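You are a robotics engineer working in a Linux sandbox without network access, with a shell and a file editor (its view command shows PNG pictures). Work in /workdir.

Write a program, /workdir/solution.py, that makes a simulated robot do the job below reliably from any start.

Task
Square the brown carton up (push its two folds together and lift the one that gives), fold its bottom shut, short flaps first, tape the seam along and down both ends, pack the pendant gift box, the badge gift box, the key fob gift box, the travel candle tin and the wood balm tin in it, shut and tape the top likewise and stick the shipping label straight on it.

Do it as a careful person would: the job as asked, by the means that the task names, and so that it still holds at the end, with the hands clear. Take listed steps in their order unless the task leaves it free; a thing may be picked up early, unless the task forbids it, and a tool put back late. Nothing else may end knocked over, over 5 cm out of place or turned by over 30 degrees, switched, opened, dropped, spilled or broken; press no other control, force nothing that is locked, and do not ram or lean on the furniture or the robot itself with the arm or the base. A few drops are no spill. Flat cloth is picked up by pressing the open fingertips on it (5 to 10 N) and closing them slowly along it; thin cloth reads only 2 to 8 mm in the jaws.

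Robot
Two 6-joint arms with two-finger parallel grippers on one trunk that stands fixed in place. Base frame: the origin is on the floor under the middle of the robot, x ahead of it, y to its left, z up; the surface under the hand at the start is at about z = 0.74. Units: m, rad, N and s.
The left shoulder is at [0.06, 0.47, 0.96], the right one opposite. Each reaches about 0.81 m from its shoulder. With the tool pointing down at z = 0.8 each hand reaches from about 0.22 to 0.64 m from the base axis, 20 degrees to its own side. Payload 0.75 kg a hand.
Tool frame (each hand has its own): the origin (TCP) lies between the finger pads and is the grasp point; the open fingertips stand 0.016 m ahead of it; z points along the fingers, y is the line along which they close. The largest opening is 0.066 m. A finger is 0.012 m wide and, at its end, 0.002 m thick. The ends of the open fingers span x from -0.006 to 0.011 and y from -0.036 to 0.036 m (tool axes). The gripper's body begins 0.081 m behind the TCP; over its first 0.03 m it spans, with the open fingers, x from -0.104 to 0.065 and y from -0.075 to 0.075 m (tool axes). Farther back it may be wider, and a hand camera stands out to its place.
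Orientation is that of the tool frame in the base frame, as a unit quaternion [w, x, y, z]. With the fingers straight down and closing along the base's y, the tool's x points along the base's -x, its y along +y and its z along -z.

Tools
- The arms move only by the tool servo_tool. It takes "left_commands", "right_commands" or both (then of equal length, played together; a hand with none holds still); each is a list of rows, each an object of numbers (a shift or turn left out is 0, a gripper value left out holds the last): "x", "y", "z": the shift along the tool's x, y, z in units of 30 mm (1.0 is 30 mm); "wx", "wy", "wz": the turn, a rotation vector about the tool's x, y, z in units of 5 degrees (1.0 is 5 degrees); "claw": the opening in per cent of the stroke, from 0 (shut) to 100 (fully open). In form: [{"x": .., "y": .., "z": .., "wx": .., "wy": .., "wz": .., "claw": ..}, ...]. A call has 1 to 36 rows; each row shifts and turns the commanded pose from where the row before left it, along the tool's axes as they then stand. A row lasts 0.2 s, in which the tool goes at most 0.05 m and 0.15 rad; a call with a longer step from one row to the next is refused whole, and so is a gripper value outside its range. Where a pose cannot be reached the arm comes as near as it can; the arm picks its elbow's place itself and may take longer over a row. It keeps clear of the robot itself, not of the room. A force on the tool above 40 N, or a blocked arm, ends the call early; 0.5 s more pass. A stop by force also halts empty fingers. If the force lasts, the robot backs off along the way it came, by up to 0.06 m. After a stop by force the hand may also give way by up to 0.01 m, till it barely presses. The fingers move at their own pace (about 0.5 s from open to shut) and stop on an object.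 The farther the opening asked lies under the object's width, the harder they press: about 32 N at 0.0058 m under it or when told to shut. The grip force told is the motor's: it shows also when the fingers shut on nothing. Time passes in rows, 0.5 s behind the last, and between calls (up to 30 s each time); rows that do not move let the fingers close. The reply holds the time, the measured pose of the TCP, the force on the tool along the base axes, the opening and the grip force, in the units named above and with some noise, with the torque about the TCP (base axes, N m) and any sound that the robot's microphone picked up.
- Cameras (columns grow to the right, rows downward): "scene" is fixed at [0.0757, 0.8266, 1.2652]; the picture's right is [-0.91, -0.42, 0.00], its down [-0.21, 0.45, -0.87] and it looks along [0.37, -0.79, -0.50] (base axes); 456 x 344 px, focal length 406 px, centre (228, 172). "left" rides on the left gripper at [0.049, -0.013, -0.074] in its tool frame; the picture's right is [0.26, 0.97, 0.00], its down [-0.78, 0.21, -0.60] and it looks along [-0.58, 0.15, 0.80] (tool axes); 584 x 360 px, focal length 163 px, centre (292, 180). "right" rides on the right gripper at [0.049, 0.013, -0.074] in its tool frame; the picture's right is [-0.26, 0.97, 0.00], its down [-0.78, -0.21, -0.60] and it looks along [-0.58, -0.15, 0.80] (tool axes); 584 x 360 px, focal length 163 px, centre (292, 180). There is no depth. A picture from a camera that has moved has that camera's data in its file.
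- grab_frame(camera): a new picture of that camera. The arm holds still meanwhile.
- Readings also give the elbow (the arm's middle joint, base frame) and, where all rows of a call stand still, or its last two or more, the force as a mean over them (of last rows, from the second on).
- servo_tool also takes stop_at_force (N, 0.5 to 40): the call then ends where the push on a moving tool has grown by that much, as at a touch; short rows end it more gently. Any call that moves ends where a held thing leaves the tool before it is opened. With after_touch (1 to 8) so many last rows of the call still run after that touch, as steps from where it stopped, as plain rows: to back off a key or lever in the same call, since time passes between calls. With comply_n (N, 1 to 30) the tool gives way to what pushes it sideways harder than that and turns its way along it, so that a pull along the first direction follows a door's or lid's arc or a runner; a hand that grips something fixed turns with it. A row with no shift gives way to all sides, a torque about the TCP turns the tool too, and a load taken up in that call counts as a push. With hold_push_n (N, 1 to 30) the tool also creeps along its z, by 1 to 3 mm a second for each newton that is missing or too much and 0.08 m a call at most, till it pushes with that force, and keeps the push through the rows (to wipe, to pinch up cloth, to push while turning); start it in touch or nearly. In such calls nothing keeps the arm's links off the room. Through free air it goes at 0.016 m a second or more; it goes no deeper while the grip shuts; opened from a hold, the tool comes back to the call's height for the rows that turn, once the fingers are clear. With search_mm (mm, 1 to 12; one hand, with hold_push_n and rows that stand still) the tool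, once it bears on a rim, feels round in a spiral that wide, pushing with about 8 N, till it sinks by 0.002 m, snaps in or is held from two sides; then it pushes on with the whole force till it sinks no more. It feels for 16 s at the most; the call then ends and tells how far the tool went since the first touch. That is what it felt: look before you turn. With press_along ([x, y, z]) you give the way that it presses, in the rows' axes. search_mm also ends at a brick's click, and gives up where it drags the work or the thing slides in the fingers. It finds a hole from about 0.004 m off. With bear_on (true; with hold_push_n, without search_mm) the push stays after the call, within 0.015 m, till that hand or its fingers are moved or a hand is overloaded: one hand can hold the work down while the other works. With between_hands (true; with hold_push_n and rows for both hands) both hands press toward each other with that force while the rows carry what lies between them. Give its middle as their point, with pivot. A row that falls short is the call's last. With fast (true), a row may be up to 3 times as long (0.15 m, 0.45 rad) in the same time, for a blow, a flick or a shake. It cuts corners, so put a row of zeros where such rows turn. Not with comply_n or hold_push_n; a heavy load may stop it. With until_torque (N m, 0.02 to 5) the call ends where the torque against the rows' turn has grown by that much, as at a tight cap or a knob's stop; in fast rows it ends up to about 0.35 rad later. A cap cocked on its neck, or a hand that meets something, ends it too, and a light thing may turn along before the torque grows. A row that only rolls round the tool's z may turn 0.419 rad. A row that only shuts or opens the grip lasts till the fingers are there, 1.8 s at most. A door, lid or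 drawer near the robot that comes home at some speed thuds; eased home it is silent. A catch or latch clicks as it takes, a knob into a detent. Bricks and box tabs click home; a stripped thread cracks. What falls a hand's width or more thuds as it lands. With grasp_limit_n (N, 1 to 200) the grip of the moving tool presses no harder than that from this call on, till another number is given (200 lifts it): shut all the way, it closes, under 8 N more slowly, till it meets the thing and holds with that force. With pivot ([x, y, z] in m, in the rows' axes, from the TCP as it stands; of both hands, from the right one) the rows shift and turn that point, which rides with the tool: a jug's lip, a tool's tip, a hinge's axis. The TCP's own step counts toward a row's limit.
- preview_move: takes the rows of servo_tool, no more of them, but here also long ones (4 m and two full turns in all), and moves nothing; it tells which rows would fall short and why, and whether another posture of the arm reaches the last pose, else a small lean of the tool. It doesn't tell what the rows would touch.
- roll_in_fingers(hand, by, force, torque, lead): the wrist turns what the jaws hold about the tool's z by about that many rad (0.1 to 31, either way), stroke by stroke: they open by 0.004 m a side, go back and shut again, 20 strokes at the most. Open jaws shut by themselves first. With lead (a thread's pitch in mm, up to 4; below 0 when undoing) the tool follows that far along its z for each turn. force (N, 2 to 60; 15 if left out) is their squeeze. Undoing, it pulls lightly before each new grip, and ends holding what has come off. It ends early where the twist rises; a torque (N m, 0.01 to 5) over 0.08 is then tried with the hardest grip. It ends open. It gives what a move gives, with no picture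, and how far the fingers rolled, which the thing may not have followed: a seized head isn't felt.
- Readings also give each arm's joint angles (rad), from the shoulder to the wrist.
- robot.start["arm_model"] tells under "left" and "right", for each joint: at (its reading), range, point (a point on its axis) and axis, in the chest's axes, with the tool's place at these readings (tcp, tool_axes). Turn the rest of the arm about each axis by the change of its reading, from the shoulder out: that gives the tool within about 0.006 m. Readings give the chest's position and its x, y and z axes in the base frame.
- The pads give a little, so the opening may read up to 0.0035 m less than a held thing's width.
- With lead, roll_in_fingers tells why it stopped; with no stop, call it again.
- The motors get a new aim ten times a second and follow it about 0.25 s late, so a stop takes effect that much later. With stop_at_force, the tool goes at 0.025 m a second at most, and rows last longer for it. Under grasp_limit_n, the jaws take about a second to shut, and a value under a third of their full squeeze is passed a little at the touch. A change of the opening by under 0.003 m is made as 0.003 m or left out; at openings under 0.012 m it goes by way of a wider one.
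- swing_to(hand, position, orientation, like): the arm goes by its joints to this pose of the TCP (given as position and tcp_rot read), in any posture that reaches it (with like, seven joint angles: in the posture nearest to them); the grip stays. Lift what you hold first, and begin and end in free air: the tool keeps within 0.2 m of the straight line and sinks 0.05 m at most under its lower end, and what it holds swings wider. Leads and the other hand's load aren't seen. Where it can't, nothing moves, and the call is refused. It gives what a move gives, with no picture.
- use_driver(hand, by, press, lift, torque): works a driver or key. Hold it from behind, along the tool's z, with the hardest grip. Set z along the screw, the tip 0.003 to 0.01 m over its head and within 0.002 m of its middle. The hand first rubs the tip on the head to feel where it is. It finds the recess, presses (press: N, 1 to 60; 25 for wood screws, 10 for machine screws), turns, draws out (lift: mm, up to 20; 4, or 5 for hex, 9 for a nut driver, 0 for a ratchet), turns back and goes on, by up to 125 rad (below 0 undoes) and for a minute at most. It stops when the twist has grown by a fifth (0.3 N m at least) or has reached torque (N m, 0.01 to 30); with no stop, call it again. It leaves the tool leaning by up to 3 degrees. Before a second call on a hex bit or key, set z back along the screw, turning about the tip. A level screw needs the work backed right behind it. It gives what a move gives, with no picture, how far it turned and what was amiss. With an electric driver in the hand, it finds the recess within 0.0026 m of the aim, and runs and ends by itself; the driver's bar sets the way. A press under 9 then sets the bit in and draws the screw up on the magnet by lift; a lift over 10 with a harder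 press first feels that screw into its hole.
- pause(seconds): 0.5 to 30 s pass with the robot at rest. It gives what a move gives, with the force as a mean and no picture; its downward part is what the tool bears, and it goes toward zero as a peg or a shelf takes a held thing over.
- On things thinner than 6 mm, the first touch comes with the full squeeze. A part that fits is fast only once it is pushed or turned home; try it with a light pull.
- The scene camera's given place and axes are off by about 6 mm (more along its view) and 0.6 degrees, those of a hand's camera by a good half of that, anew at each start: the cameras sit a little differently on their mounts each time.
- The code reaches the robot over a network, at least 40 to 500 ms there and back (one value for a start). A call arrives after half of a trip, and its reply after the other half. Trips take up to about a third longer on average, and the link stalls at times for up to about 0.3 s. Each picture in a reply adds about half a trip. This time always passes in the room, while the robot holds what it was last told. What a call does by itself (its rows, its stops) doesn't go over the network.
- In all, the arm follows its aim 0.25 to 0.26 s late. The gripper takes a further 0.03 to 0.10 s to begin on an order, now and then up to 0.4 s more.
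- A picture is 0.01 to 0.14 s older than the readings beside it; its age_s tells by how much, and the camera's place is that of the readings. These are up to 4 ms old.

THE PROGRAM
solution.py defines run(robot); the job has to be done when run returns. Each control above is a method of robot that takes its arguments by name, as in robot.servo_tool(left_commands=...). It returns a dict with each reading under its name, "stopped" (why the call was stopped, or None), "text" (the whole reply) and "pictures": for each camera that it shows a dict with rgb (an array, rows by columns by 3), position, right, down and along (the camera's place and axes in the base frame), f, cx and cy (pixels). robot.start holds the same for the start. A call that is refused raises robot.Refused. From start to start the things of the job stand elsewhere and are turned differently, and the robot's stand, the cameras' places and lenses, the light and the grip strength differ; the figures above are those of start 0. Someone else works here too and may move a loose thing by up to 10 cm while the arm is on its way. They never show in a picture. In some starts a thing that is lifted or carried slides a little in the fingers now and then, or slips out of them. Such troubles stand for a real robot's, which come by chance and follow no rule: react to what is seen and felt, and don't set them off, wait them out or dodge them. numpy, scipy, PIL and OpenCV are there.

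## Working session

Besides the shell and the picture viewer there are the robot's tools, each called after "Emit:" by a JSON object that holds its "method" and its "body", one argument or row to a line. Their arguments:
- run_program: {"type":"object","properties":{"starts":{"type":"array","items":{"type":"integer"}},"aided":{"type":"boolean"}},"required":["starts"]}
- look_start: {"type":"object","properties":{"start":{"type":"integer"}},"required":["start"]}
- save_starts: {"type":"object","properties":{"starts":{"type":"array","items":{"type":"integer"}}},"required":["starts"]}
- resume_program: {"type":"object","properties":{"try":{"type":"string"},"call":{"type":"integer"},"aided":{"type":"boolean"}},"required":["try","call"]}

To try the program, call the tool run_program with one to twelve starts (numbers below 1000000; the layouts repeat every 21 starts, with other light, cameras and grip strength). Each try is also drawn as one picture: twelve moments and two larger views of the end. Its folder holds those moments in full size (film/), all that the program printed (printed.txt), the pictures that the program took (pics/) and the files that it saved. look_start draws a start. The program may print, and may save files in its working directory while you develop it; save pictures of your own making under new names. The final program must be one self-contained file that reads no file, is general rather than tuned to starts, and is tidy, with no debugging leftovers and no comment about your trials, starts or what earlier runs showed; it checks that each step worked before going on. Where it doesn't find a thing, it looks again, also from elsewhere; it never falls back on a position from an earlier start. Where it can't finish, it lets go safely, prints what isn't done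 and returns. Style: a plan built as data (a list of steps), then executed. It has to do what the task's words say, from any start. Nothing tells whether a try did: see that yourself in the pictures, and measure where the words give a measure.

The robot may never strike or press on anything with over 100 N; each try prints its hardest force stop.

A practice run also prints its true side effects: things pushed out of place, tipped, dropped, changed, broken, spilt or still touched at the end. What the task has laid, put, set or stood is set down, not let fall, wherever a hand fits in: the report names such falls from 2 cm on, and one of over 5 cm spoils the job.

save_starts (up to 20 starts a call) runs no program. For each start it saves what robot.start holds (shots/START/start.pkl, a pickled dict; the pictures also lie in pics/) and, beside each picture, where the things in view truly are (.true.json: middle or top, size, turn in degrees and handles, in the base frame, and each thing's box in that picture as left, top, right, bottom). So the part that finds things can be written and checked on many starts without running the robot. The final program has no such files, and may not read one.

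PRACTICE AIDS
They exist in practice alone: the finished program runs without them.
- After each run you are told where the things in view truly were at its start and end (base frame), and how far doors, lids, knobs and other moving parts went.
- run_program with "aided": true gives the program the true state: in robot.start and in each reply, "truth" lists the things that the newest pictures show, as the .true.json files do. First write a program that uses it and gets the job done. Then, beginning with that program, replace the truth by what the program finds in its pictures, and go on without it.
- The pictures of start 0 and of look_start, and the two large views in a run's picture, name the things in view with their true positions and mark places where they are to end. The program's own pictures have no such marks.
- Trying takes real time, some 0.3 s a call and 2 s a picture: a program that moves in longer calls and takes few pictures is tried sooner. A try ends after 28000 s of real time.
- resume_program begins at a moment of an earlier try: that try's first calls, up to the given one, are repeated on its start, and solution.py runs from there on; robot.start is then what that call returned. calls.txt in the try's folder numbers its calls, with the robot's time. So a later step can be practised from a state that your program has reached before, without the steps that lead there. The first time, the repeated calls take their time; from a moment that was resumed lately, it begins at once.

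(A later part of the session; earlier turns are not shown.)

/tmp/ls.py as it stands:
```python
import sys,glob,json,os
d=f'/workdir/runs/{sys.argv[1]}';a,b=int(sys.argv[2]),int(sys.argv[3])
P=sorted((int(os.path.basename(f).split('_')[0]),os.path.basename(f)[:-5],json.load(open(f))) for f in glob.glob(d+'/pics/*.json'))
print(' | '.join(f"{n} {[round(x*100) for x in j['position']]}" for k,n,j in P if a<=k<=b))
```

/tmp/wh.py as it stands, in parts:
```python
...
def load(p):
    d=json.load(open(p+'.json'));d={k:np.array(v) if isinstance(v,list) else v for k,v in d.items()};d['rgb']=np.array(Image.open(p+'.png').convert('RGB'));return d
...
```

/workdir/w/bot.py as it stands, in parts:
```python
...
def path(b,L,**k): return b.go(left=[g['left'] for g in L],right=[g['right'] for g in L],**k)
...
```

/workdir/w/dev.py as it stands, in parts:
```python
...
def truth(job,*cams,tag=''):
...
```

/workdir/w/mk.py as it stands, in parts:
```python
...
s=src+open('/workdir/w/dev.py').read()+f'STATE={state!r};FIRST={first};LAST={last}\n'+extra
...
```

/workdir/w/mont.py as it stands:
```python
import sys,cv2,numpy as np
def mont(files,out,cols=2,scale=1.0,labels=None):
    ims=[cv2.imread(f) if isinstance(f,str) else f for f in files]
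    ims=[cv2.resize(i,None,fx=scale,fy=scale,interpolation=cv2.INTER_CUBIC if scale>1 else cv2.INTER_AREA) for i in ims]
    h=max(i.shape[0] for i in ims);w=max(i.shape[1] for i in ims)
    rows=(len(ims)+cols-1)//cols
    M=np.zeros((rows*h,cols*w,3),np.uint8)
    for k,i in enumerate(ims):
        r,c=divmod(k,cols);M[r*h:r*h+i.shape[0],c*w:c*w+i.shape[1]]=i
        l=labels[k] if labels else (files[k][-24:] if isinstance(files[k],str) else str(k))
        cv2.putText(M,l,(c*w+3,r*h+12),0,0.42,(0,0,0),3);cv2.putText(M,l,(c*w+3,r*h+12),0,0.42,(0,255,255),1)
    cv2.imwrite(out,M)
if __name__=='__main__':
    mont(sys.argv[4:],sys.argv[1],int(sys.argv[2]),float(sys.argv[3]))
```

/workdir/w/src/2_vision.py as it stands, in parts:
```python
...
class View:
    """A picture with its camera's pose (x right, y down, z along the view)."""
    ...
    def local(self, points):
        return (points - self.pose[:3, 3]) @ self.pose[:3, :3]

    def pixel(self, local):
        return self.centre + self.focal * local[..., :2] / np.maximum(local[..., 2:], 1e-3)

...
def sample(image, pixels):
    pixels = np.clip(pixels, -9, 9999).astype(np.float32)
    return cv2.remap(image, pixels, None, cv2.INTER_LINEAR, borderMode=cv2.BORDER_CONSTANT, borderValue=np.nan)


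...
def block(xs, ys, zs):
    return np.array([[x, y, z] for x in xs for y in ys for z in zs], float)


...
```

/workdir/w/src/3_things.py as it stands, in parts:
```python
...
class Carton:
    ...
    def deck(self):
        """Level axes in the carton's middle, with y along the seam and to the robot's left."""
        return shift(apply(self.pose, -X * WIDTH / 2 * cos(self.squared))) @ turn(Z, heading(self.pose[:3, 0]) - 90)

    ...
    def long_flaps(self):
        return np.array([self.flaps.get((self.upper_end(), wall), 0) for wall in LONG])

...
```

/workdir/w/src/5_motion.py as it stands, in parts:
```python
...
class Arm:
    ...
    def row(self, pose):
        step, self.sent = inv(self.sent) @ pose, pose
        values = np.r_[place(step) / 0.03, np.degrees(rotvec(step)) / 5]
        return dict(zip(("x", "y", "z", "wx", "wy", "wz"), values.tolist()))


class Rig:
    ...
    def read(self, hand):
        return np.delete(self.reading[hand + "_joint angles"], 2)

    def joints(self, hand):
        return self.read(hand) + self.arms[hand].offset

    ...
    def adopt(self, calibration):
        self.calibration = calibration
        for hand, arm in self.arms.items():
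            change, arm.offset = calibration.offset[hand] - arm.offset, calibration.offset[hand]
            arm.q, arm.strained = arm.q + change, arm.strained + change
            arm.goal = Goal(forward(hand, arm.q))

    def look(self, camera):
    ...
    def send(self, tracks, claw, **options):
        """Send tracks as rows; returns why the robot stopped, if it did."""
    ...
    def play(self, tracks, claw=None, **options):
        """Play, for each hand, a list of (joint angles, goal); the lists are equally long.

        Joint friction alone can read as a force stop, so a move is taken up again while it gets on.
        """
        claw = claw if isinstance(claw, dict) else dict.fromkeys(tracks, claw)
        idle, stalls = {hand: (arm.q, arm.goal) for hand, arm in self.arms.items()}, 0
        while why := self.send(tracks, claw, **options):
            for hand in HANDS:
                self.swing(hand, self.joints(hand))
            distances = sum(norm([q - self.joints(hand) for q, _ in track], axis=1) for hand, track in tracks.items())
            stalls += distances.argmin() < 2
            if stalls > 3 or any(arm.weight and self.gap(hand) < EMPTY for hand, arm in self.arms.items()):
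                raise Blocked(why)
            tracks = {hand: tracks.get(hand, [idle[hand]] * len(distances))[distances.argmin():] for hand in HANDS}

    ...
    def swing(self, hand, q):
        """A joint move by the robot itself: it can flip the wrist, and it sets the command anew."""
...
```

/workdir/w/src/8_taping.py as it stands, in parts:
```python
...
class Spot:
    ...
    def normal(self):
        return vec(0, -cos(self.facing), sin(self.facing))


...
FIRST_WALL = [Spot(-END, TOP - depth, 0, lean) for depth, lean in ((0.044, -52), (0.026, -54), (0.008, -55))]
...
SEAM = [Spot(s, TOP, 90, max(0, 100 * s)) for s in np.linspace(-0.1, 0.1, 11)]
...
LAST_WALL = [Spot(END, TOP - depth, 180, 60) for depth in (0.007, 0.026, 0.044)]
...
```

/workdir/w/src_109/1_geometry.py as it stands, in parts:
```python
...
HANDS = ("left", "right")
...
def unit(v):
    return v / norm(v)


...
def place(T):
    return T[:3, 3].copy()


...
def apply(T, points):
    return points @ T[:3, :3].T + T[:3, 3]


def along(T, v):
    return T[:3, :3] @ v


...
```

View /workdir/w/a.png

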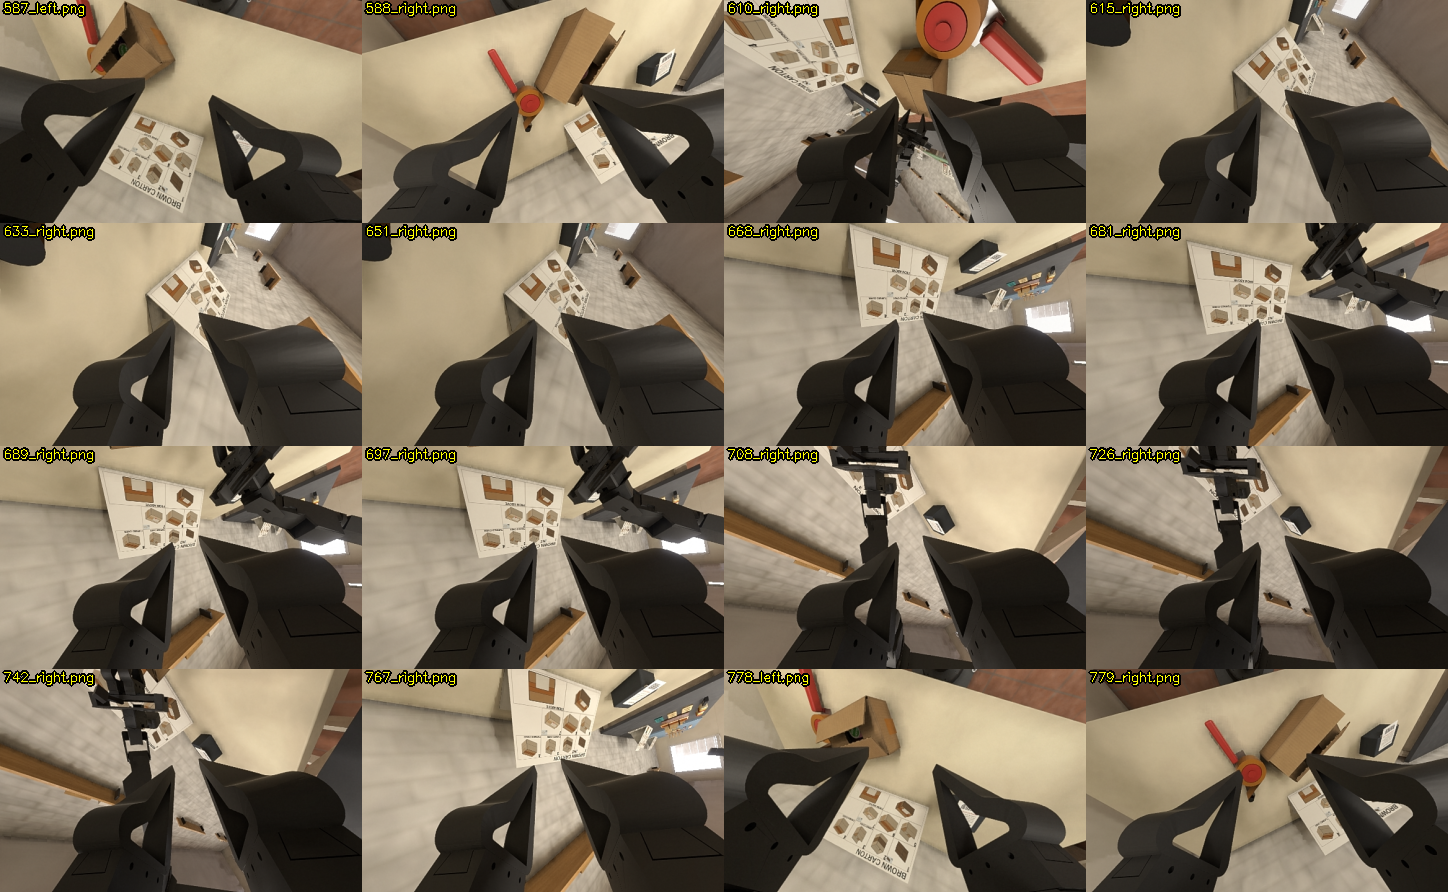

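```bash
cd /workdir/runs/116_start168; sed -n '596,616p;794,880p' calls.txt | awk '{printf "%s %s %s | ",$1,$2,substr($4,1,5)}'; cd pics; python3 /workdir/w/mont.py /workdir/w/a.png 4 0.62 597_right.png 604_right.png 610_right.png 796_right.png 798_right.png 805_right.png 826_left.png 827_right.png 836_right.png 844_right.png 847_right.png 851_right.png 862_right.png 873_right.png; cat /workdir/w/dev.py
```

```text
596 888.1 servo | 597 888.9 servo | 598 889.8 servo | 599 890.8 servo | 600 891.6 servo | 601 892.5 servo | 602 893.3 servo | 603 894.2 servo | 604 895.1 servo | 605 896.3 servo | 606 897.6 servo | 607 897.7 grab_ | 608 898.7 servo | 609 900.0 servo | 610 900.9 servo | 611 901.8 servo | 612 902.7 servo | 613 903.5 servo | 614 904.4 servo | 615 905.2 servo | 616 906.0 servo | 794 1136.5 servo | 795 1137.3 servo | 796 1138.4 servo | 797 1138.5 grab_ | 798 1145.9 servo | 799 1147.1 servo | 800 1147.2 grab_ | 801 1152.3 servo | 802 1155.5 servo | 803 1156.5 servo | 804 1156.7 grab_ | 805 1157.6 servo | 806 1158.5 servo | 807 1159.3 servo | 808 1160.3 servo | 809 1161.2 servo | 810 1162.0 servo | 811 1162.9 servo | 812 1163.7 servo | 813 1164.8 servo | 814 1165.6 servo | 815 1165.7 grab_ | 816 1166.7 servo | 817 1167.5 servo | 818 1168.3 servo | 819 1169.2 servo | 820 1170.2 servo | 821 1171.1 servo | 822 1171.9 servo | 823 1173.2 servo | 824 1174.2 servo | 825 1174.3 grab_ | 826 1175.2 servo | 827 1176.5 servo | 828 1177.3 servo | 829 1178.1 servo | 830 1179.4 servo | 831 1185.6 servo | 832 1186.5 servo | 833 1186.6 grab_ | 834 1187.5 servo | 835 1188.5 servo | 836 1189.5 servo | 837 1190.3 servo | 838 1191.5 servo | 839 1195.4 servo | 840 1196.7 servo | 841 1197.7 servo | 842 1199.0 servo | 843 1202.7 servo | 844 1204.8 servo | 845 1205.9 servo | 846 1206.0 grab_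 | 847 1207.0 servo | 848 1208.0 servo | 849 1209.0 servo | 850 1209.9 servo | 851 1211.3 servo | 852 1217.0 servo | 853 1218.3 servo | 854 1219.2 swing | 855 1220.4 servo | 856 1221.3 servo | 857 1222.5 servo | 858 1223.8 servo | 859 1225.0 servo | 860 1226.1 servo | 861 1228.5 swing | 862 1229.3 servo | 863 1232.6 servo | 864 1232.7 grab_ | 865 1237.9 servo | 866 1238.0 grab_ | 867 1239.7 servo | 868 1246.6 servo | 869 1246.8 grab_ | 870 1248.0 servo | 871 1249.0 servo | 872 1250.7 servo | 873 1251.6 swing | 874 1252.6 servo | 875 1253.4 servo | 876 1254.7 servo | 877 1256.0 servo | 878 1257.2 servo | 879 1258.3 servo | 880 1261.1 swing | 
# ======== development tail
import pickle, base64, zlib, traceback
np.set_printoptions(suppress=True,linewidth=200,precision=1)
class Spy:
    def __init__(s,r,n=0): s.r=r;s.n=n;s.start=r.start;s.Refused=r.Refused;s.T={};s.seen=[];s.log=[];s.packed=set()
    def __getattr__(s,k):
        def f(**a):
            s.n+=1
            o=getattr(s.r,k)(**a)
            for l in o['text'].splitlines():
                if l.startswith('heard') and HEAR: print('    #',s.n,l)
                elif 'short' in l or 'meet' in l: print('    #',s.n,'TEXT',l[:200])
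            if o.get('stopped'): print('    #',s.n,'STOP',o['stopped'][11:85])
            for t in o.get('truth') or ():
                p=s.T.get(t['name'])
                if p and t['name'] not in s.packed and 'carton' not in t['name'] and 'leaflet' not in t['name'] and t['centre'][2]<p['centre'][2]+.003>t['centre'][2]-.003>p['centre'][2]-.006 and (t['centre'][2]<.765 or 'feeder' in t['name']) and norm(np.subtract(p['centre'],t['centre']))>.006: print('    # MOVED',t['name'][:9],p['n'],I(p['centre']),p['yaw'],'->',s.n,I(t['centre']),t['yaw'])
            if o.get('truth'): s.seen=o['truth'];s.T.update({t['name']:dict(t,n=s.n) for t in o['truth']})
            return o
        return f
HEAR=False
_play=Rig.play
def play(self,tracks,claw=None,**o):
    _play(self,tracks,claw,**o)
    for h in tracks:
        a=self.arms[h];self.robot.log.append(dict(n=self.robot.n,h=h,q=a.q,got=self.joints(h),slack=a.slack,trim=a.trim.copy(),push=a.goal.push,w=a.weight,F=self.reading[h+'_wrist_force'],gap=round(self.gap(h)*1e3,1),gf=self.reading[h+'_grip_force'],truth={t['name']:t for t in self.robot.seen if 'flap' not in t['name']},sent=inverse(h,a.sent,a.q)+a.offset))
Rig.play=play
_look=Rig.look
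def look(self,c):
    v=_look(self,c);v.n=self.robot.n;VIEWS.append(dict(n=v.n,camera=c,pose=v.pose,white=v.white,focal=v.focal,centre=v.centre,truth=self.robot.seen,tool={h:self.tool(h) for h in HANDS},gap={h:self.gap(h) for h in HANDS},rgb=v.rgb));return v
Rig.look=look;VIEWS=[]
PARTS={'':(0,-.076,0),'back wall':(0,.076,0),'left wall':(.11,0,0),'right wall':(-.11,0,0)}
for e,s_ in(('bottom',-1),('top',1)): PARTS.update({f'front {e} flap':(0,-.076,s_*.051),f'back {e} flap':(0,.076,s_*.051),f'left {e} flap':(.11,0,s_*.047),f'right {e} flap':(-.11,0,s_*.047)})
def st(job,tag=''):
    r=job.rig;print('  ',r.robot.n,tag,*[f"{h[0]} miss {r.miss(h)*1e3} {np.degrees(rotvec(r.tool(h)@inv(r.goal(h).pose)))} F {np.array(r.reading[h+'_wrist_force'])} g{r.gap(h)*1e3:.0f}" for h in HANDS])
def truth(job,*cams,tag=''):
    r=job.rig;n0=r.robot.n
    for c in cams: r.look(c)
    T={k:t for k,t in r.robot.T.items() if t['n']>(n0 if cams else n0-4)};o=[];P=[];Q=[];wall=None
    for n,t in T.items():
        k=n[13:]
        if n.startswith('brown carton') and k in PARTS:
            P.append(PARTS[k]);Q.append(t['pivot'] if 'flap' in k else t['centre'])
            if 'flap' in k and abs(t['now'])>1.5: o.append(''.join(w[0] for w in k.split()[:2])+' %.0f'%t['now'])
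            if 'wall' in k: wall=t['now'] if 'back' not in k else 180-t['now']
    s=''
    if wall is not None and wall>80 and wall<100 and len(P)>2:
        P,Q=np.array(P),np.array(Q);M=np.eye(4);M[:3,:3]=Rotation.align_vectors(Q-Q.mean(0),P-P.mean(0))[0].as_matrix();M[:3,3]=Q.mean(0)-M[:3,:3]@P.mean(0);job.true=M
        s=f'c {I(place(M))} y{heading(M[:3,0])-90:.0f}'
        if job.carton: s+=f' e {I(place(inv(Carton(M,90).deck())@job.carton.deck()))} {wrap(heading(job.carton.pose[:3,0])-heading(M[:3,0])):.1f}'
    elif 'brown carton' in T:
        t=T['brown carton'];s=f"front {t['centre']} yaw {t['yaw']+90} tilt {t['tilt']}"
        if job.carton: s+=f" est {apply(job.carton.pose,vec(0,-.076,0))*1e3} {heading(job.carton.pose[:3,0])-90:.1f} {job.carton.squared:.0f}"
    print(' >>',r.robot.n,tag,s,'w',wall,*[a for a in o if not a.endswith((' 90',' 97',' 98'))])
def I(v): return ','.join('%.0f'%(a*1e3) for a in v)
def gun(job,*cams,tag=''):
    from scipy.optimize import least_squares
    r=job.rig
    for c in cams: r.look(c)
    t=r.robot.T.get('red tape gun')
    if not t or t['n']<r.robot.n-2: print('   no gun');return
    est=r.tool('right')@job.gun_in_tool;c,h=np.array(t['centre']),np.array(t['handles'][0])
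    def res(w):
        G=spin(w)@attitude(est);return np.r_[(along(G,vec(.0938,.0169,0))-(c-h))*1000,np.degrees(np.arccos(np.clip(G[2,2],-1,1)))-t['tilt'],w*2]
    G=shift(h)@spin(least_squares(res,np.zeros(3)).x)@attitude(est);D=inv(Carton(job.true,90).deck() if hasattr(job,'true') else job.carton.deck());L=D@G
    print('   G',r.robot.n,tag,'at',I(apply(L,ROLLER)-Z*TOP),'e-t',I(apply(D@est,ROLLER)-apply(L,ROLLER)),'t%.0f l%.0f y%.0f'%(np.degrees(np.arctan2(-L[1,0],-L[2,0])),np.degrees(np.arcsin(L[2,2])),np.degrees(np.arcsin(L[1,2]))),'miss',I(along(D,r.miss('right'))),'F',I(along(D,np.array(r.reading['right_wrist_force']))/1e3),'g%.1f'%(r.gap('right')*1e3))
    job.truegun=G
def item(job,thing,hand):
    t=job.rig.robot.T.get(thing.name);job.rig.robot.packed.add(thing.name)
    if not t or t['n']<job.rig.robot.n: print('     not seen');return
    c=np.array(t['centre']);tool=job.rig.tool(hand)
    print(' I',thing.name[:5],'t',t['tilt'],I(apply(inv(Carton(job.true,90).deck()),c)) if hasattr(job,'true') else '',end='')
def checkpoint(job,name):
    r=job.rig;spy=r.robot;r.robot=None;rd=r.reading;r.reading={k:v for k,v in rd.items() if k.startswith(HANDS)}
    d={k:v for k,v in vars(job).items()}
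    pickle.dump((spy.n,pack(d)),open(f'state_{name}.pkl','wb'));r.robot=spy
def pack(o):
    if isinstance(o,dict): return {k:pack(v) for k,v in o.items()}
    if isinstance(o,(list,tuple)): return type(o)(pack(v) for v in o)
    if type(o).__name__ in globals() and hasattr(o,'__dict__') and not isinstance(o,type): return {'__c':type(o).__name__,**pack(vars(o))}
    return o
def unpack(o):
    if isinstance(o,dict):
        d={k:unpack(v) for k,v in o.items() if k!='__c'}
        if '__c' not in o: return d
        x=object.__new__(globals()[o['__c']]);vars(x).update(d);return x
    if isinstance(o,(list,tuple)): return type(o)(unpack(v) for v in o)
    return o
def run(robot):
    if STATE:
        n,d=pickle.loads(zlib.decompress(base64.b64decode(STATE)));job=object.__new__(Job);vars(job).update(FRESH());vars(job).update(unpack(d));job.rig.robot=Spy(robot,n)
    else: job=Job(Spy(robot))
    try:
        for number,step in list(enumerate(PLAN))[FIRST:LAST+1]:
            if not carry_out(job,*step): print('GAVE UP');break
            print(f' [{number}]',end='');checkpoint(job,number+1)
            if AFTER and number in (1,2,3,8,14,15,19): truth(job)
        if 'extra' in globals(): extra(job)
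    except Exception as e: print('FAILED at call',job.rig.robot.n,type(e).__name__,e,[f'{f.name}:{f.lineno}' for f in traceback.extract_tb(e.__traceback__)[1:]]);truth(job,'scene')
    pickle.dump(job.rig.robot.log,open('log.pkl','wb'));pickle.dump(VIEWS,open('views.pkl','wb'))
def failed(job,e):
    print('   FAILED at call',job.rig.robot.n,[f'{f.name}:{f.lineno}' for f in traceback.extract_tb(e.__traceback__)[1:]]);truth(job,'scene')
def FRESH(): return dict(put_back={},places={},gun_in_tool=None,gun_home=None)
AFTER=True

def lab(job,*cams,tag=''):
    r=job.rig
    for c in cams: r.look(c)
    t,f=r.robot.T.get('shipping label'),r.robot.T.get('label feeder')
    print('   L',r.robot.n,tag,*([I(t['centre']),'yaw',t['yaw'],'tilt',t['tilt'],'size',I(t['size']),'z',I(t['foot_top_z'])] if t and t['n']>r.robot.n-len(cams) else ['unseen']),'feeder',*([I(f['centre']),f['yaw']] if f else []),'tip',I(apply(r.tool('left'),TIP)),'miss',I(r.miss('left')),'F',I(np.array(r.reading['left_wrist_force'])/1e3),'g%.1f'%(r.gap('left')*1e3))
```

View /workdir/w/a.png

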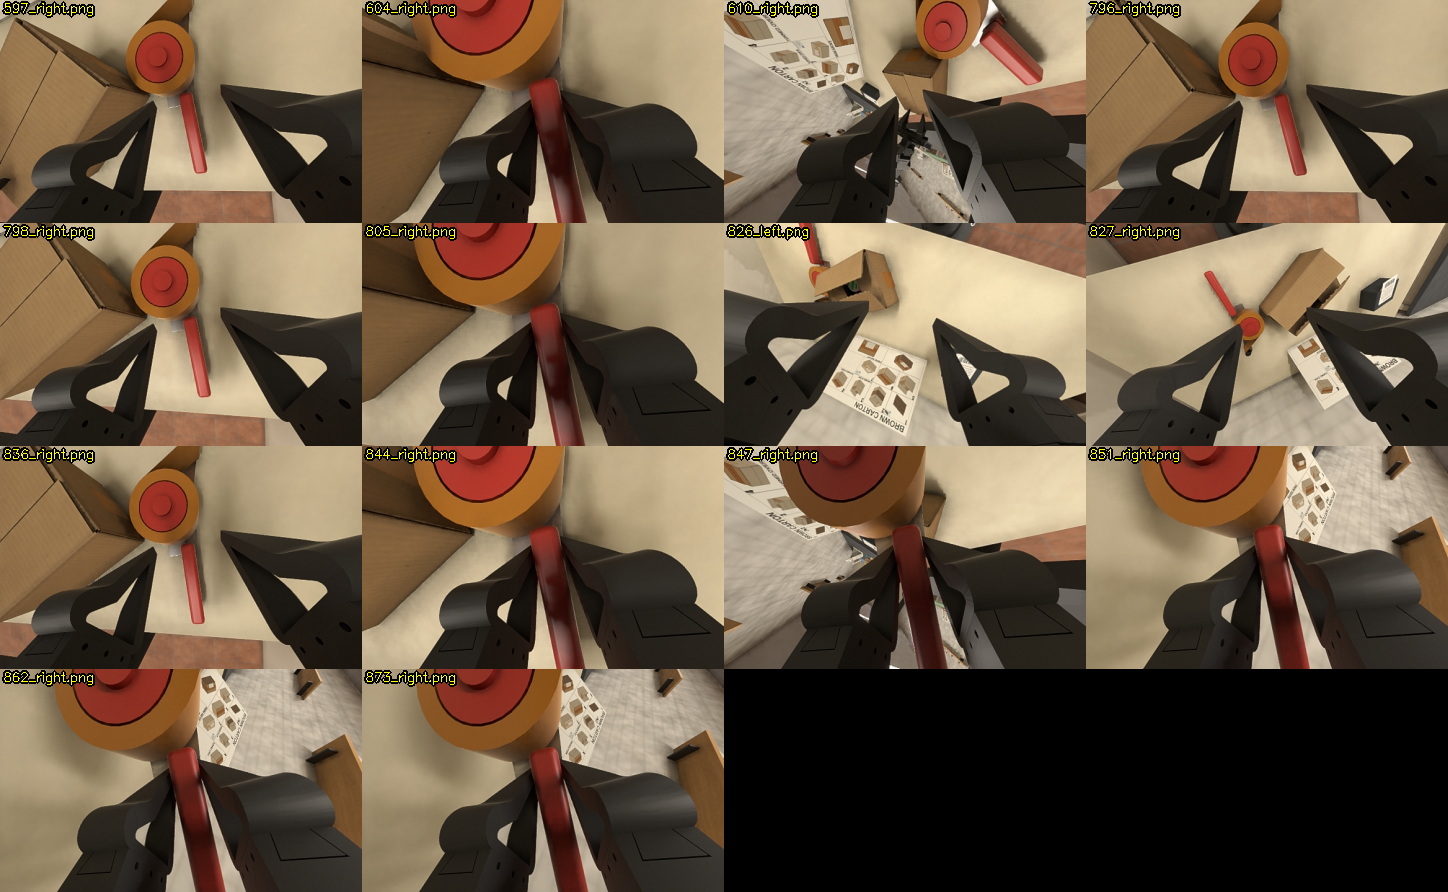

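```bash
cd /workdir; python3 /tmp/ls.py 116_start159 130 400; echo; python3 /tmp/ls.py 116_start171 130 400; cat w/src/8a_packing.py; grep -n "weight\|EMPTY" w/src/8b_label.py
```

```text
148_left [30, 18, 111] | 149_right [30, -28, 112] | 150_scene [6, 120, 120] | 185_left [30, 19, 112] | 186_right [30, -28, 112] | 187_scene [6, 120, 120] | 196_right [40, -32, 94] | 205_right [40, -32, 85] | 209_right [49, -40, 100] | 213_right [56, -35, 97] | 226_right [57, -35, 99] | 243_right [57, -35, 100] | 253_right [43, -23, 114] | 266_right [37, -17, 114] | 273_right [13, 4, 102] | 285_right [13, 4, 101] | 293_right [13, 4, 99] | 309_right [49, -28, 114] | 312_right [49, -39, 100] | 315_right [40, -31, 87] | 322_left [30, 18, 111] | 323_right [30, -27, 112] | 325_left [23, 6, 103] | 326_right [52, -29, 102] | 337_left [30, 18, 111] | 338_right [30, -28, 112] | 339_scene [6, 120, 120] | 341_left [30, 18, 111] | 342_right [30, -28, 112] | 344_left [23, 6, 103] | 345_right [53, -29, 102] | 355_right [40, -31, 94] | 360_right [39, -32, 85] | 363_right [48, -40, 99] | 367_right [56, -34, 97] | 381_right [57, -35, 99] | 390_right [57, -35, 101] | 400_right [43, -23, 113]

167_left [30, 18, 112] | 168_right [30, -28, 112] | 169_scene [24, -5, 183] | 176_right [40, -31, 94] | 184_right [40, -31, 85] | 188_right [49, -39, 99] | 192_right [58, -33, 97] | 203_right [58, -33, 99] | 222_right [58, -34, 101] | 233_right [44, -22, 113] | 247_right [38, -17, 113] | 258_right [12, 3, 103] | 273_right [12, 3, 101] | 284_right [12, 3, 100] | 302_right [51, -28, 114] | 304_right [48, -39, 100] | 308_right [41, -31, 87] | 314_left [30, 18, 112] | 315_right [31, -28, 112] | 317_left [21, 5, 104] | 318_right [54, -28, 101] | 330_left [30, 18, 112] | 331_right [31, -28, 112] | 332_scene [24, -5, 183]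 | 334_left [30, 18, 112] | 335_right [31, -28, 112] | 337_left [21, 5, 104] | 338_right [54, -28, 101] | 346_right [41, -31, 94] | 354_right [41, -31, 85] | 357_right [49, -39, 99] | 362_right [58, -33, 97] | 368_right [59, -33, 99] | 380_right [59, -34, 100] | 391_right [44, -23, 113]


# ---------------------------------------------------------------- packing

FLOOR, CARRY = -0.048, 0.22
# The hand in the frame of a thing's foot. It leans toward its camera, and so fits into the carton.
PINCH = shift(0.013 * Z) @ DOWN @ turn(Y, -22) @ shift(-TIP[0], 0, -0.008)
HAND_HULL = np.vstack([
    block((-0.002, 0.008), (-0.033, 0.033), (0.016,)), block((-0.007, 0.014), (-0.04, 0.04), (0,)),
    block((-0.01, 0.018), (-0.05, 0.05), (-0.02, -0.045)), block((-0.02, 0.02), (-0.078, 0.078), (-0.075,)),
    block((0.062,), (-0.03, 0, 0.03), (-0.071, -0.091)), block((0.03,), (0,), (-0.12, -0.15))])


def best_pinch(job, hand, thing, pose):
    """The frame of the thing's foot, turned so that hand and arm have the most room."""
    others = [other.outline(job.places[other.name]) for other in THINGS
              if other is not thing and job.places.get(other.name) is not None]
    others = np.vstack(others + [CARTON.points(job.carton.corners())])

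    def room(foot):
        try:
            joints = [job.rig.arms[hand].solve(shift(0, 0, lift) @ foot @ PINCH, REST) for lift in (0, 0.08)]
        except Trouble:
            return -1
        gap = norm(apply(foot @ PINCH, HAND_HULL)[:, None] - others, axis=2).min()
        ease = min(min(q[4] / 0.4, (q[2] - 0.6) / 0.4, (2.9 - abs(q[5])) / 0.4) for q in joints)
        return min(gap / 0.025, ease, 1) - 0.03 * abs(joints[0][5])

    return max((pose @ shift(0, 0, -thing.height) @ turn(Z, yaw) for yaw in range(0, 360, thing.symmetry)), key=room)


def holds(rig, hand, thing):
    return abs(rig.gap(hand) - thing.width + 0.001) < 0.005


def set_back(job, hand, thing, grip):
    rig = job.rig
    if holds(rig, hand, thing):
        rig.nudge(**{hand: Z * max(0, 0.97 - place(rig.goal(hand).pose)[2])})
        carry(rig, hand, shift(CARRY * Z) @ grip)
        rig.move({hand: Goal(grip)}, step=0.012)


def carry(rig, hand, pose):
    """Turn the wrist first and travel then, so that the hand keeps its height."""
    q = rig.arms[hand].solve(pose)
    rig.travel({hand: np.r_[rig.arms[hand].q[:5], q[5]]}, {hand: q})


def pick(job, thing):
    """Take a thing from the table; returns the hand that has it."""
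    rig = job.rig
    hand = "left" if locate(job, thing)[1, 3] > 0 else "right"
    pose = approach(job, hand, thing, lambda pose: Goal(shift(0.08 * Z) @ best_pinch(job, hand, thing, pose) @ PINCH))
    grip = best_pinch(job, hand, thing, pose) @ PINCH
    rig.travel({hand: Goal(shift(0.045 * Z) @ grip)}, claw=min(100, (thing.width + 0.014) / 0.00066))
    rig.settle(hand)
    share, seen = thing.match(rig.look(hand), pose)
    if share < 0.4 or apart(seen, pose)[0] > 0.008:
        raise Trouble(f"the {thing.name} has been moved")
    rig.move({hand: Goal(grip)}, step=0.01)
    if rig.miss(hand)[2] > 0.009:
        raise Trouble(f"a finger has come down on the {thing.name}")
    rig.settle(hand)
    rig.grip(hand, 0, limit=10)
    if not holds(rig, hand, thing):
        raise Trouble(f"the hand has missed the {thing.name}")
    job.put_back[hand] = partial(set_back, hand=hand, thing=thing, grip=grip)
    rig.move({hand: Goal(shift(0.03 * Z) @ grip)}, step=0.008)
    rig.move({hand: Goal(shift(CARRY * Z) @ grip)})
    return hand


def pack(job, thing, berth):
    """Set a thing down with its foot at `berth` in the carton's level frame."""
    rig = job.rig
    hand = pick(job, thing)

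    def at_height(z, lean=0):
        pose = job.carton.deck() @ berth @ PINCH
        pose = shift(0, 0, z - pose[2, 3]) @ pose
        return {hand: Goal(turn_about(place(pose), X, -SIDE[hand] * lean) @ pose)}

    carry(rig, hand, at_height(0.985, 25)[hand].pose)
    if not holds(rig, hand, thing):
        raise Trouble(f"the {thing.name} has slipped from the hand")
    track(job)
    foot = job.carton.deck() @ berth
    goal = foot @ PINCH
    rig.move(at_height(0.97, 20), at_height(0.885))
    rig.settle(hand)
    rig.move({hand: Goal(shift(0.012 * Z) @ goal)}, step=0.012)
    rig.settle(hand)
    rig.move({hand: Goal(shift(-0.002 * Z) @ goal)}, step=0.004)
    rig.grip(hand, min(100, (thing.width + 0.01) / 0.00066))
    job.put_back.clear()
    job.places[thing.name] = None
    rig.move(at_height(0.885), step=0.012)
    packed = thing.shows(rig.look(hand), foot @ shift(0, 0, thing.height))
    rig.move(at_height(0.985, 25))
    rig.travel({hand: REST}, claw=100)
    if not packed:
        raise Trouble(f"the {thing.name} is not in its place in the carton")
```

```bash
cd /workdir; cat > /tmp/crop.py <<'E'
import sys,cv2
sys.path.insert(0,'/workdir/w')
from mont import mont
fs=sys.argv[3:];mont([cv2.imread('/workdir/runs/'+f.split(':')[0]+'/pics/'+f.split(':')[1]+'.png')[:250,112:472] for f in fs],'/workdir/w/a.png',int(sys.argv[1]),float(sys.argv[2]),[f.split('start')[-1] for f in fs])
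E
A=116_start159;B=116_start171; python3 /tmp/crop.py 4 1.05 $A:322_left $A:323_right $A:325_left $A:326_right $A:213_right $A:243_right $A:273_right $A:293_right $B:314_left $B:315_right $B:317_left $B:318_right $B:192_right $B:222_right $B:258_right $B:284_right
```

```text
(no output)
```

View /workdir/w/a.png

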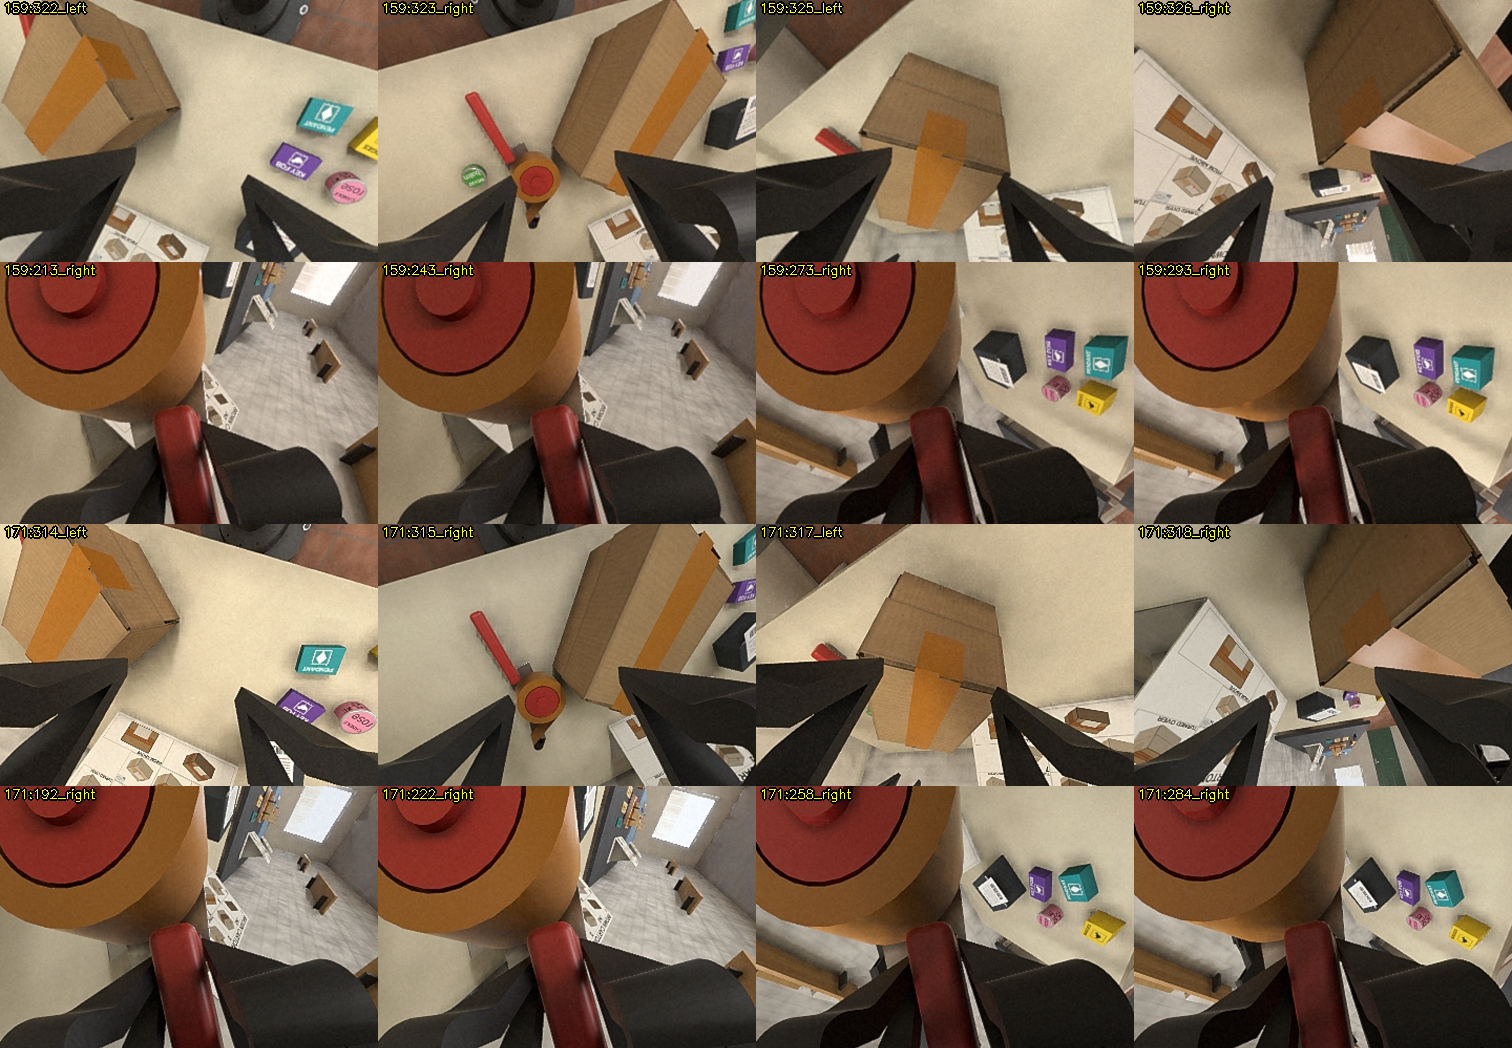

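```bash
cd /workdir; sed -n '/^class View/,/^def /p' w/src/2_vision.py; cat > /tmp/tp.py <<'E'
exec(open('/workdir/w/lib.py').read())
import json
def pic(d,n):
    j=json.load(open(f'/workdir/runs/{d}/pics/{n}.json'));j['rgb']=cv2.imread(f'/workdir/runs/{d}/pics/{n}.png')[...,::-1].copy();return j
for d,n,pts in (('116_start159','326_right',[(112+200,100),(112+210,88),(112+215,75),(112+170,110),(112+245,60)]),('116_start171','318_right',[(112+212,100),(112+218,85),(112+225,75),(112+180,105),(112+255,60)])):
    print(sorted(os.listdir(f'/workdir/runs/{d}/pics'))[:4])
    v=View(pic(d,n))
    print(d,v.white)
    for x,y in pts: print((x,y),v.rgb[y,x],'u %.2f v %.2f b %.2f'%(v.u[y,x],v.v[y,x],np.log(v.bright[y,x])))
E
python3 /tmp/tp.py
```

```text
class View:
    """A picture with its camera's pose (x right, y down, z along the view)."""

    def __init__(self, picture, white=None):
        self.rgb = picture["rgb"]
        self.height, self.width = self.rgb.shape[:2]
        self.told = shift(picture["position"]) @ axes(picture["right"], picture["down"], picture["along"])
        self.pose = self.told
        self.focal = picture["f"]
        self.centre = vec(picture["cx"], picture["cy"]) - 0.5
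        logs = np.log(cv2.GaussianBlur(self.rgb.astype(np.float32), (0, 0), 0.7) + 6)
        self.white = self.table_colour(logs) if white is None else white
        burnt_out = ramp(logs[..., 0], *np.log((252, 259)))
        logs -= self.white
        self.u, self.v = logs[..., 0] - logs[..., 1], logs[..., 1] - logs[..., 2]
        self.u += burnt_out * (self.v < 0) * np.clip(3 * self.u, 0, 0.2)  # pink loses its red first
        self.bright = np.exp(logs.max(2))
        self.maps = {}

    def table_colour(self, logs):
        spots = self.on_plane(self.pixels(), TABLE)
        logs = logs[(abs(spots[..., 0] - 0.465) < 0.195) & (abs(spots[..., 1]) < 0.45)]
        logs = logs[logs.mean(1) > np.log(70)]
        logs = logs[logs.sum(1) >= np.percentile(logs.sum(1), 55)]
        hues = logs[:, :2] - logs[:, 1:]
        mode = np.median(hues, 0)
        for _ in range(5):
            near = norm(hues - mode, axis=1) < 0.05
            mode = hues[near].mean(0)
        colour = np.median(logs[near], 0)
        overexposed = colour[0] > np.log(256)
        return np.minimum(colour, colour[0] - TABLE_TINT) if overexposed else colour

    def pixels(self):
        return np.dstack(np.meshgrid(np.arange(self.width), np.arange(self.height))).astype(float)

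    def on_plane(self, pixels, z):
        rays = np.concatenate([(pixels - self.centre) / self.focal, np.ones(pixels.shape[:-1] + (1,))], -1)
        rays = rays @ self.pose[:3, :3].T
        return place(self.pose) + rays * ((z - self.pose[2, 3]) / np.minimum(rays[..., 2:], -1e-6))

    def local(self, points):
        return (points - self.pose[:3, 3]) @ self.pose[:3, :3]

    def pixel(self, local):
        return self.centre + self.focal * local[..., :2] / np.maximum(local[..., 2:], 1e-3)

    def colour(self, name):
        """A map from 0 to 1; not a number where the robot hides the view."""
        if name not in self.maps:
            likeness = COLOURS[name](self.u, self.v, self.bright)
            if name not in ("dark", "slate", "white", "paper", "red"):
                likeness = np.where(self.bright < 0.385, np.nan, likeness)
            self.maps[name] = likeness.astype(np.float32)
        return self.maps[name]


def sample(image, pixels):
['000_left.json', '000_left.png', '000_right.json', '000_right.png']
116_start159 [5.21 5.11 4.93]
(312, 100) [97 61 29] u 0.32 v 0.43 b -0.56
(322, 88) [92 64 31] u 0.25 v 0.44 b -0.60
(327, 75) [93 68 41] u 0.20 v 0.27 b -0.61
(282, 110) [95 72 43] u 0.17 v 0.29 b -0.62
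(357, 60) [93 64 39] u 0.24 v 0.26 b -0.59
['000_left.json', '000_left.png', '000_right.json', '000_right.png']
116_start171 [5.18 5.11 4.96]
(324, 100) [98 62 27] u 0.34 v 0.56 b -0.52
(330, 85) [102  64  29] u 0.36 v 0.53 b -0.49
(337, 75) [101  62  29] u 0.37 v 0.51 b -0.51
(292, 105) [95 70 44] u 0.20 v 0.27 b -0.57
(367, 60) [95 67 42] u 0.24 v 0.27 b -0.57
```

```bash
cd /workdir; cat > /tmp/tp.py <<'E'
exec(open('/workdir/w/lib.py').read())
import json
def pic(d,n):
    j=json.load(open(f'/workdir/runs/{d}/pics/{n}.json'));j['rgb']=cv2.imread(f'/workdir/runs/{d}/pics/{n}.png')[...,::-1].copy();return j
ims=[]
for d,ns in (('116_start159',('326_right','345_right')),('116_start171',('318_right','338_right'))):
  w=View(pic(d,'000_right')).white;print(d,w)
  for n in ns[:1]:
    v=View(pic(d,n),w)
    print(np.log(v.bright[100,312:330]).round(2))
    ims+=[cv2.resize(x[20:200,230:450],None,fx=2.2,fy=2.2) for x in ((255*(v.rgb[...,::-1]/255.)**.6).astype(np.uint8),cv2.applyColorMap(np.clip(v.u*500,0,255).astype(np.uint8),2),cv2.applyColorMap(np.clip(v.v*350,0,255).astype(np.uint8),2))]
mont(ims,'/workdir/w/a.png',3,1)
E
python3 /tmp/tp.py; sed -n '/^def sample/,/^def /p' w/src/2_vision.py
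```

```text
116_start159 [5.35 5.26 5.09]
[-0.7  -0.68 -0.66 -0.65 -0.66 -0.67 -0.68 -0.68 -0.66 -0.65 -0.65 -0.66 -0.65 -0.64 -0.64 -0.64 -0.64 -0.65]
116_start171 [5.34 5.28 5.13]
[-0.67 -0.66 -0.67 -0.67 -0.67 -0.67 -0.66 -0.67 -0.67 -0.67 -0.66 -0.67 -0.68 -0.67 -0.67 -0.68 -0.67 -0.66]
def sample(image, pixels):
    pixels = np.clip(pixels, -9, 9999).astype(np.float32)
    return cv2.remap(image, pixels, None, cv2.INTER_LINEAR, borderMode=cv2.BORDER_CONSTANT, borderValue=np.nan)


CUBE_EDGES = [(i, i | bit) for i in range(8) for bit in (1, 2, 4) if not i & bit]


def block(xs, ys, zs):
```

View /workdir/w/a.png

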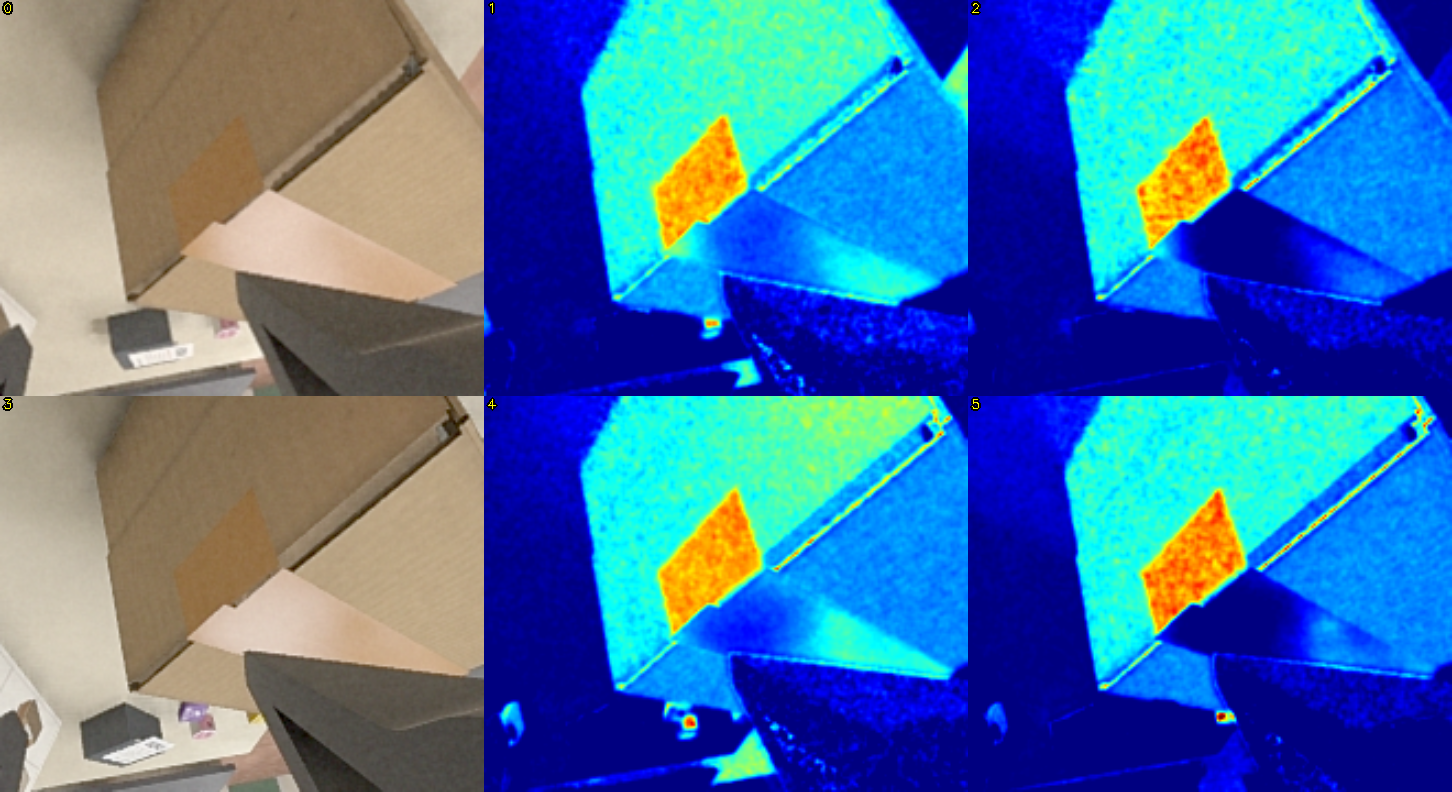

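```bash
cd /workdir; cp -r w/src w/src_116; python3 - <<'E'
p='/workdir/w/src/5_motion.py';s=open(p).read()
a='''            for hand in HANDS:
                self.swing(hand, self.joints(hand))
            distances ='''
b='''            for hand, arm in self.arms.items():
                self.swing(hand, self.joints(hand))
                if arm.weight:
                    self.send({hand: [(arm.q, arm.goal)]}, {hand: 0})
            distances ='''
assert a in s;s=s.replace(a,b)
a='''        Joint friction alone can read as a force stop, so a move is taken up again while it gets on.
'''
b='''        Joint friction alone can read as a force stop, so a move is taken up again while it gets on.
        A stop halts empty jaws too, so a loaded hand is shut anew to tell whether it still has its load.
'''
assert a in s;s=s.replace(a,b)
open(p,'w').write(s)
E
cat > /tmp/tapedbg.py <<'E'
_is_taped=is_taped
def is_taped(job):
    n0=len(VIEWS);r=_is_taped(job);deck=job.carton.deck();truth(job)
    out=[]
    for d in VIEWS[n0:]:
        P=d['pose'];v=View(dict(rgb=d['rgb'],position=P[:3,3],right=P[:3,0],down=P[:3,1],along=P[:3,2],f=d['focal'],cx=d['centre'][0]+.5,cy=d['centre'][1]+.5),d['white']);row=[]
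        for spot in FIRST_WALL+SEAM+LAST_WALL:
            point=spot.point()-Z*.006*(spot.facing!=90)
            if along(deck,spot.normal())@unit(place(v.pose)-apply(deck,point))<.15: row.append('--');continue
            px=v.pixel(v.local(apply(deck,point+block((-.045,-.012,.012,.045),(0,),(0,)))))[None]
            c=np.array([sample(im,px)[0] for im in(v.u,v.v,np.log(v.bright))])
            row.append('%02.0f'%(100*np.nan_to_num(norm(c[:,1:3].mean(1)-c[:,::3].mean(1)))) if c[2].min()>-1.2 else 'dk')
        out.append(' '.join(row))
    print('taped',r,job.carton.long_flaps())
    if not r: print(*out,sep='\n')
    pickle.dump(deck,open(f'deck_{job.rig.robot.n}.pkl','wb'))
    return r
E
python3 w/mk.py 5 < /tmp/tapedbg.py
```

```text
(no output)
```

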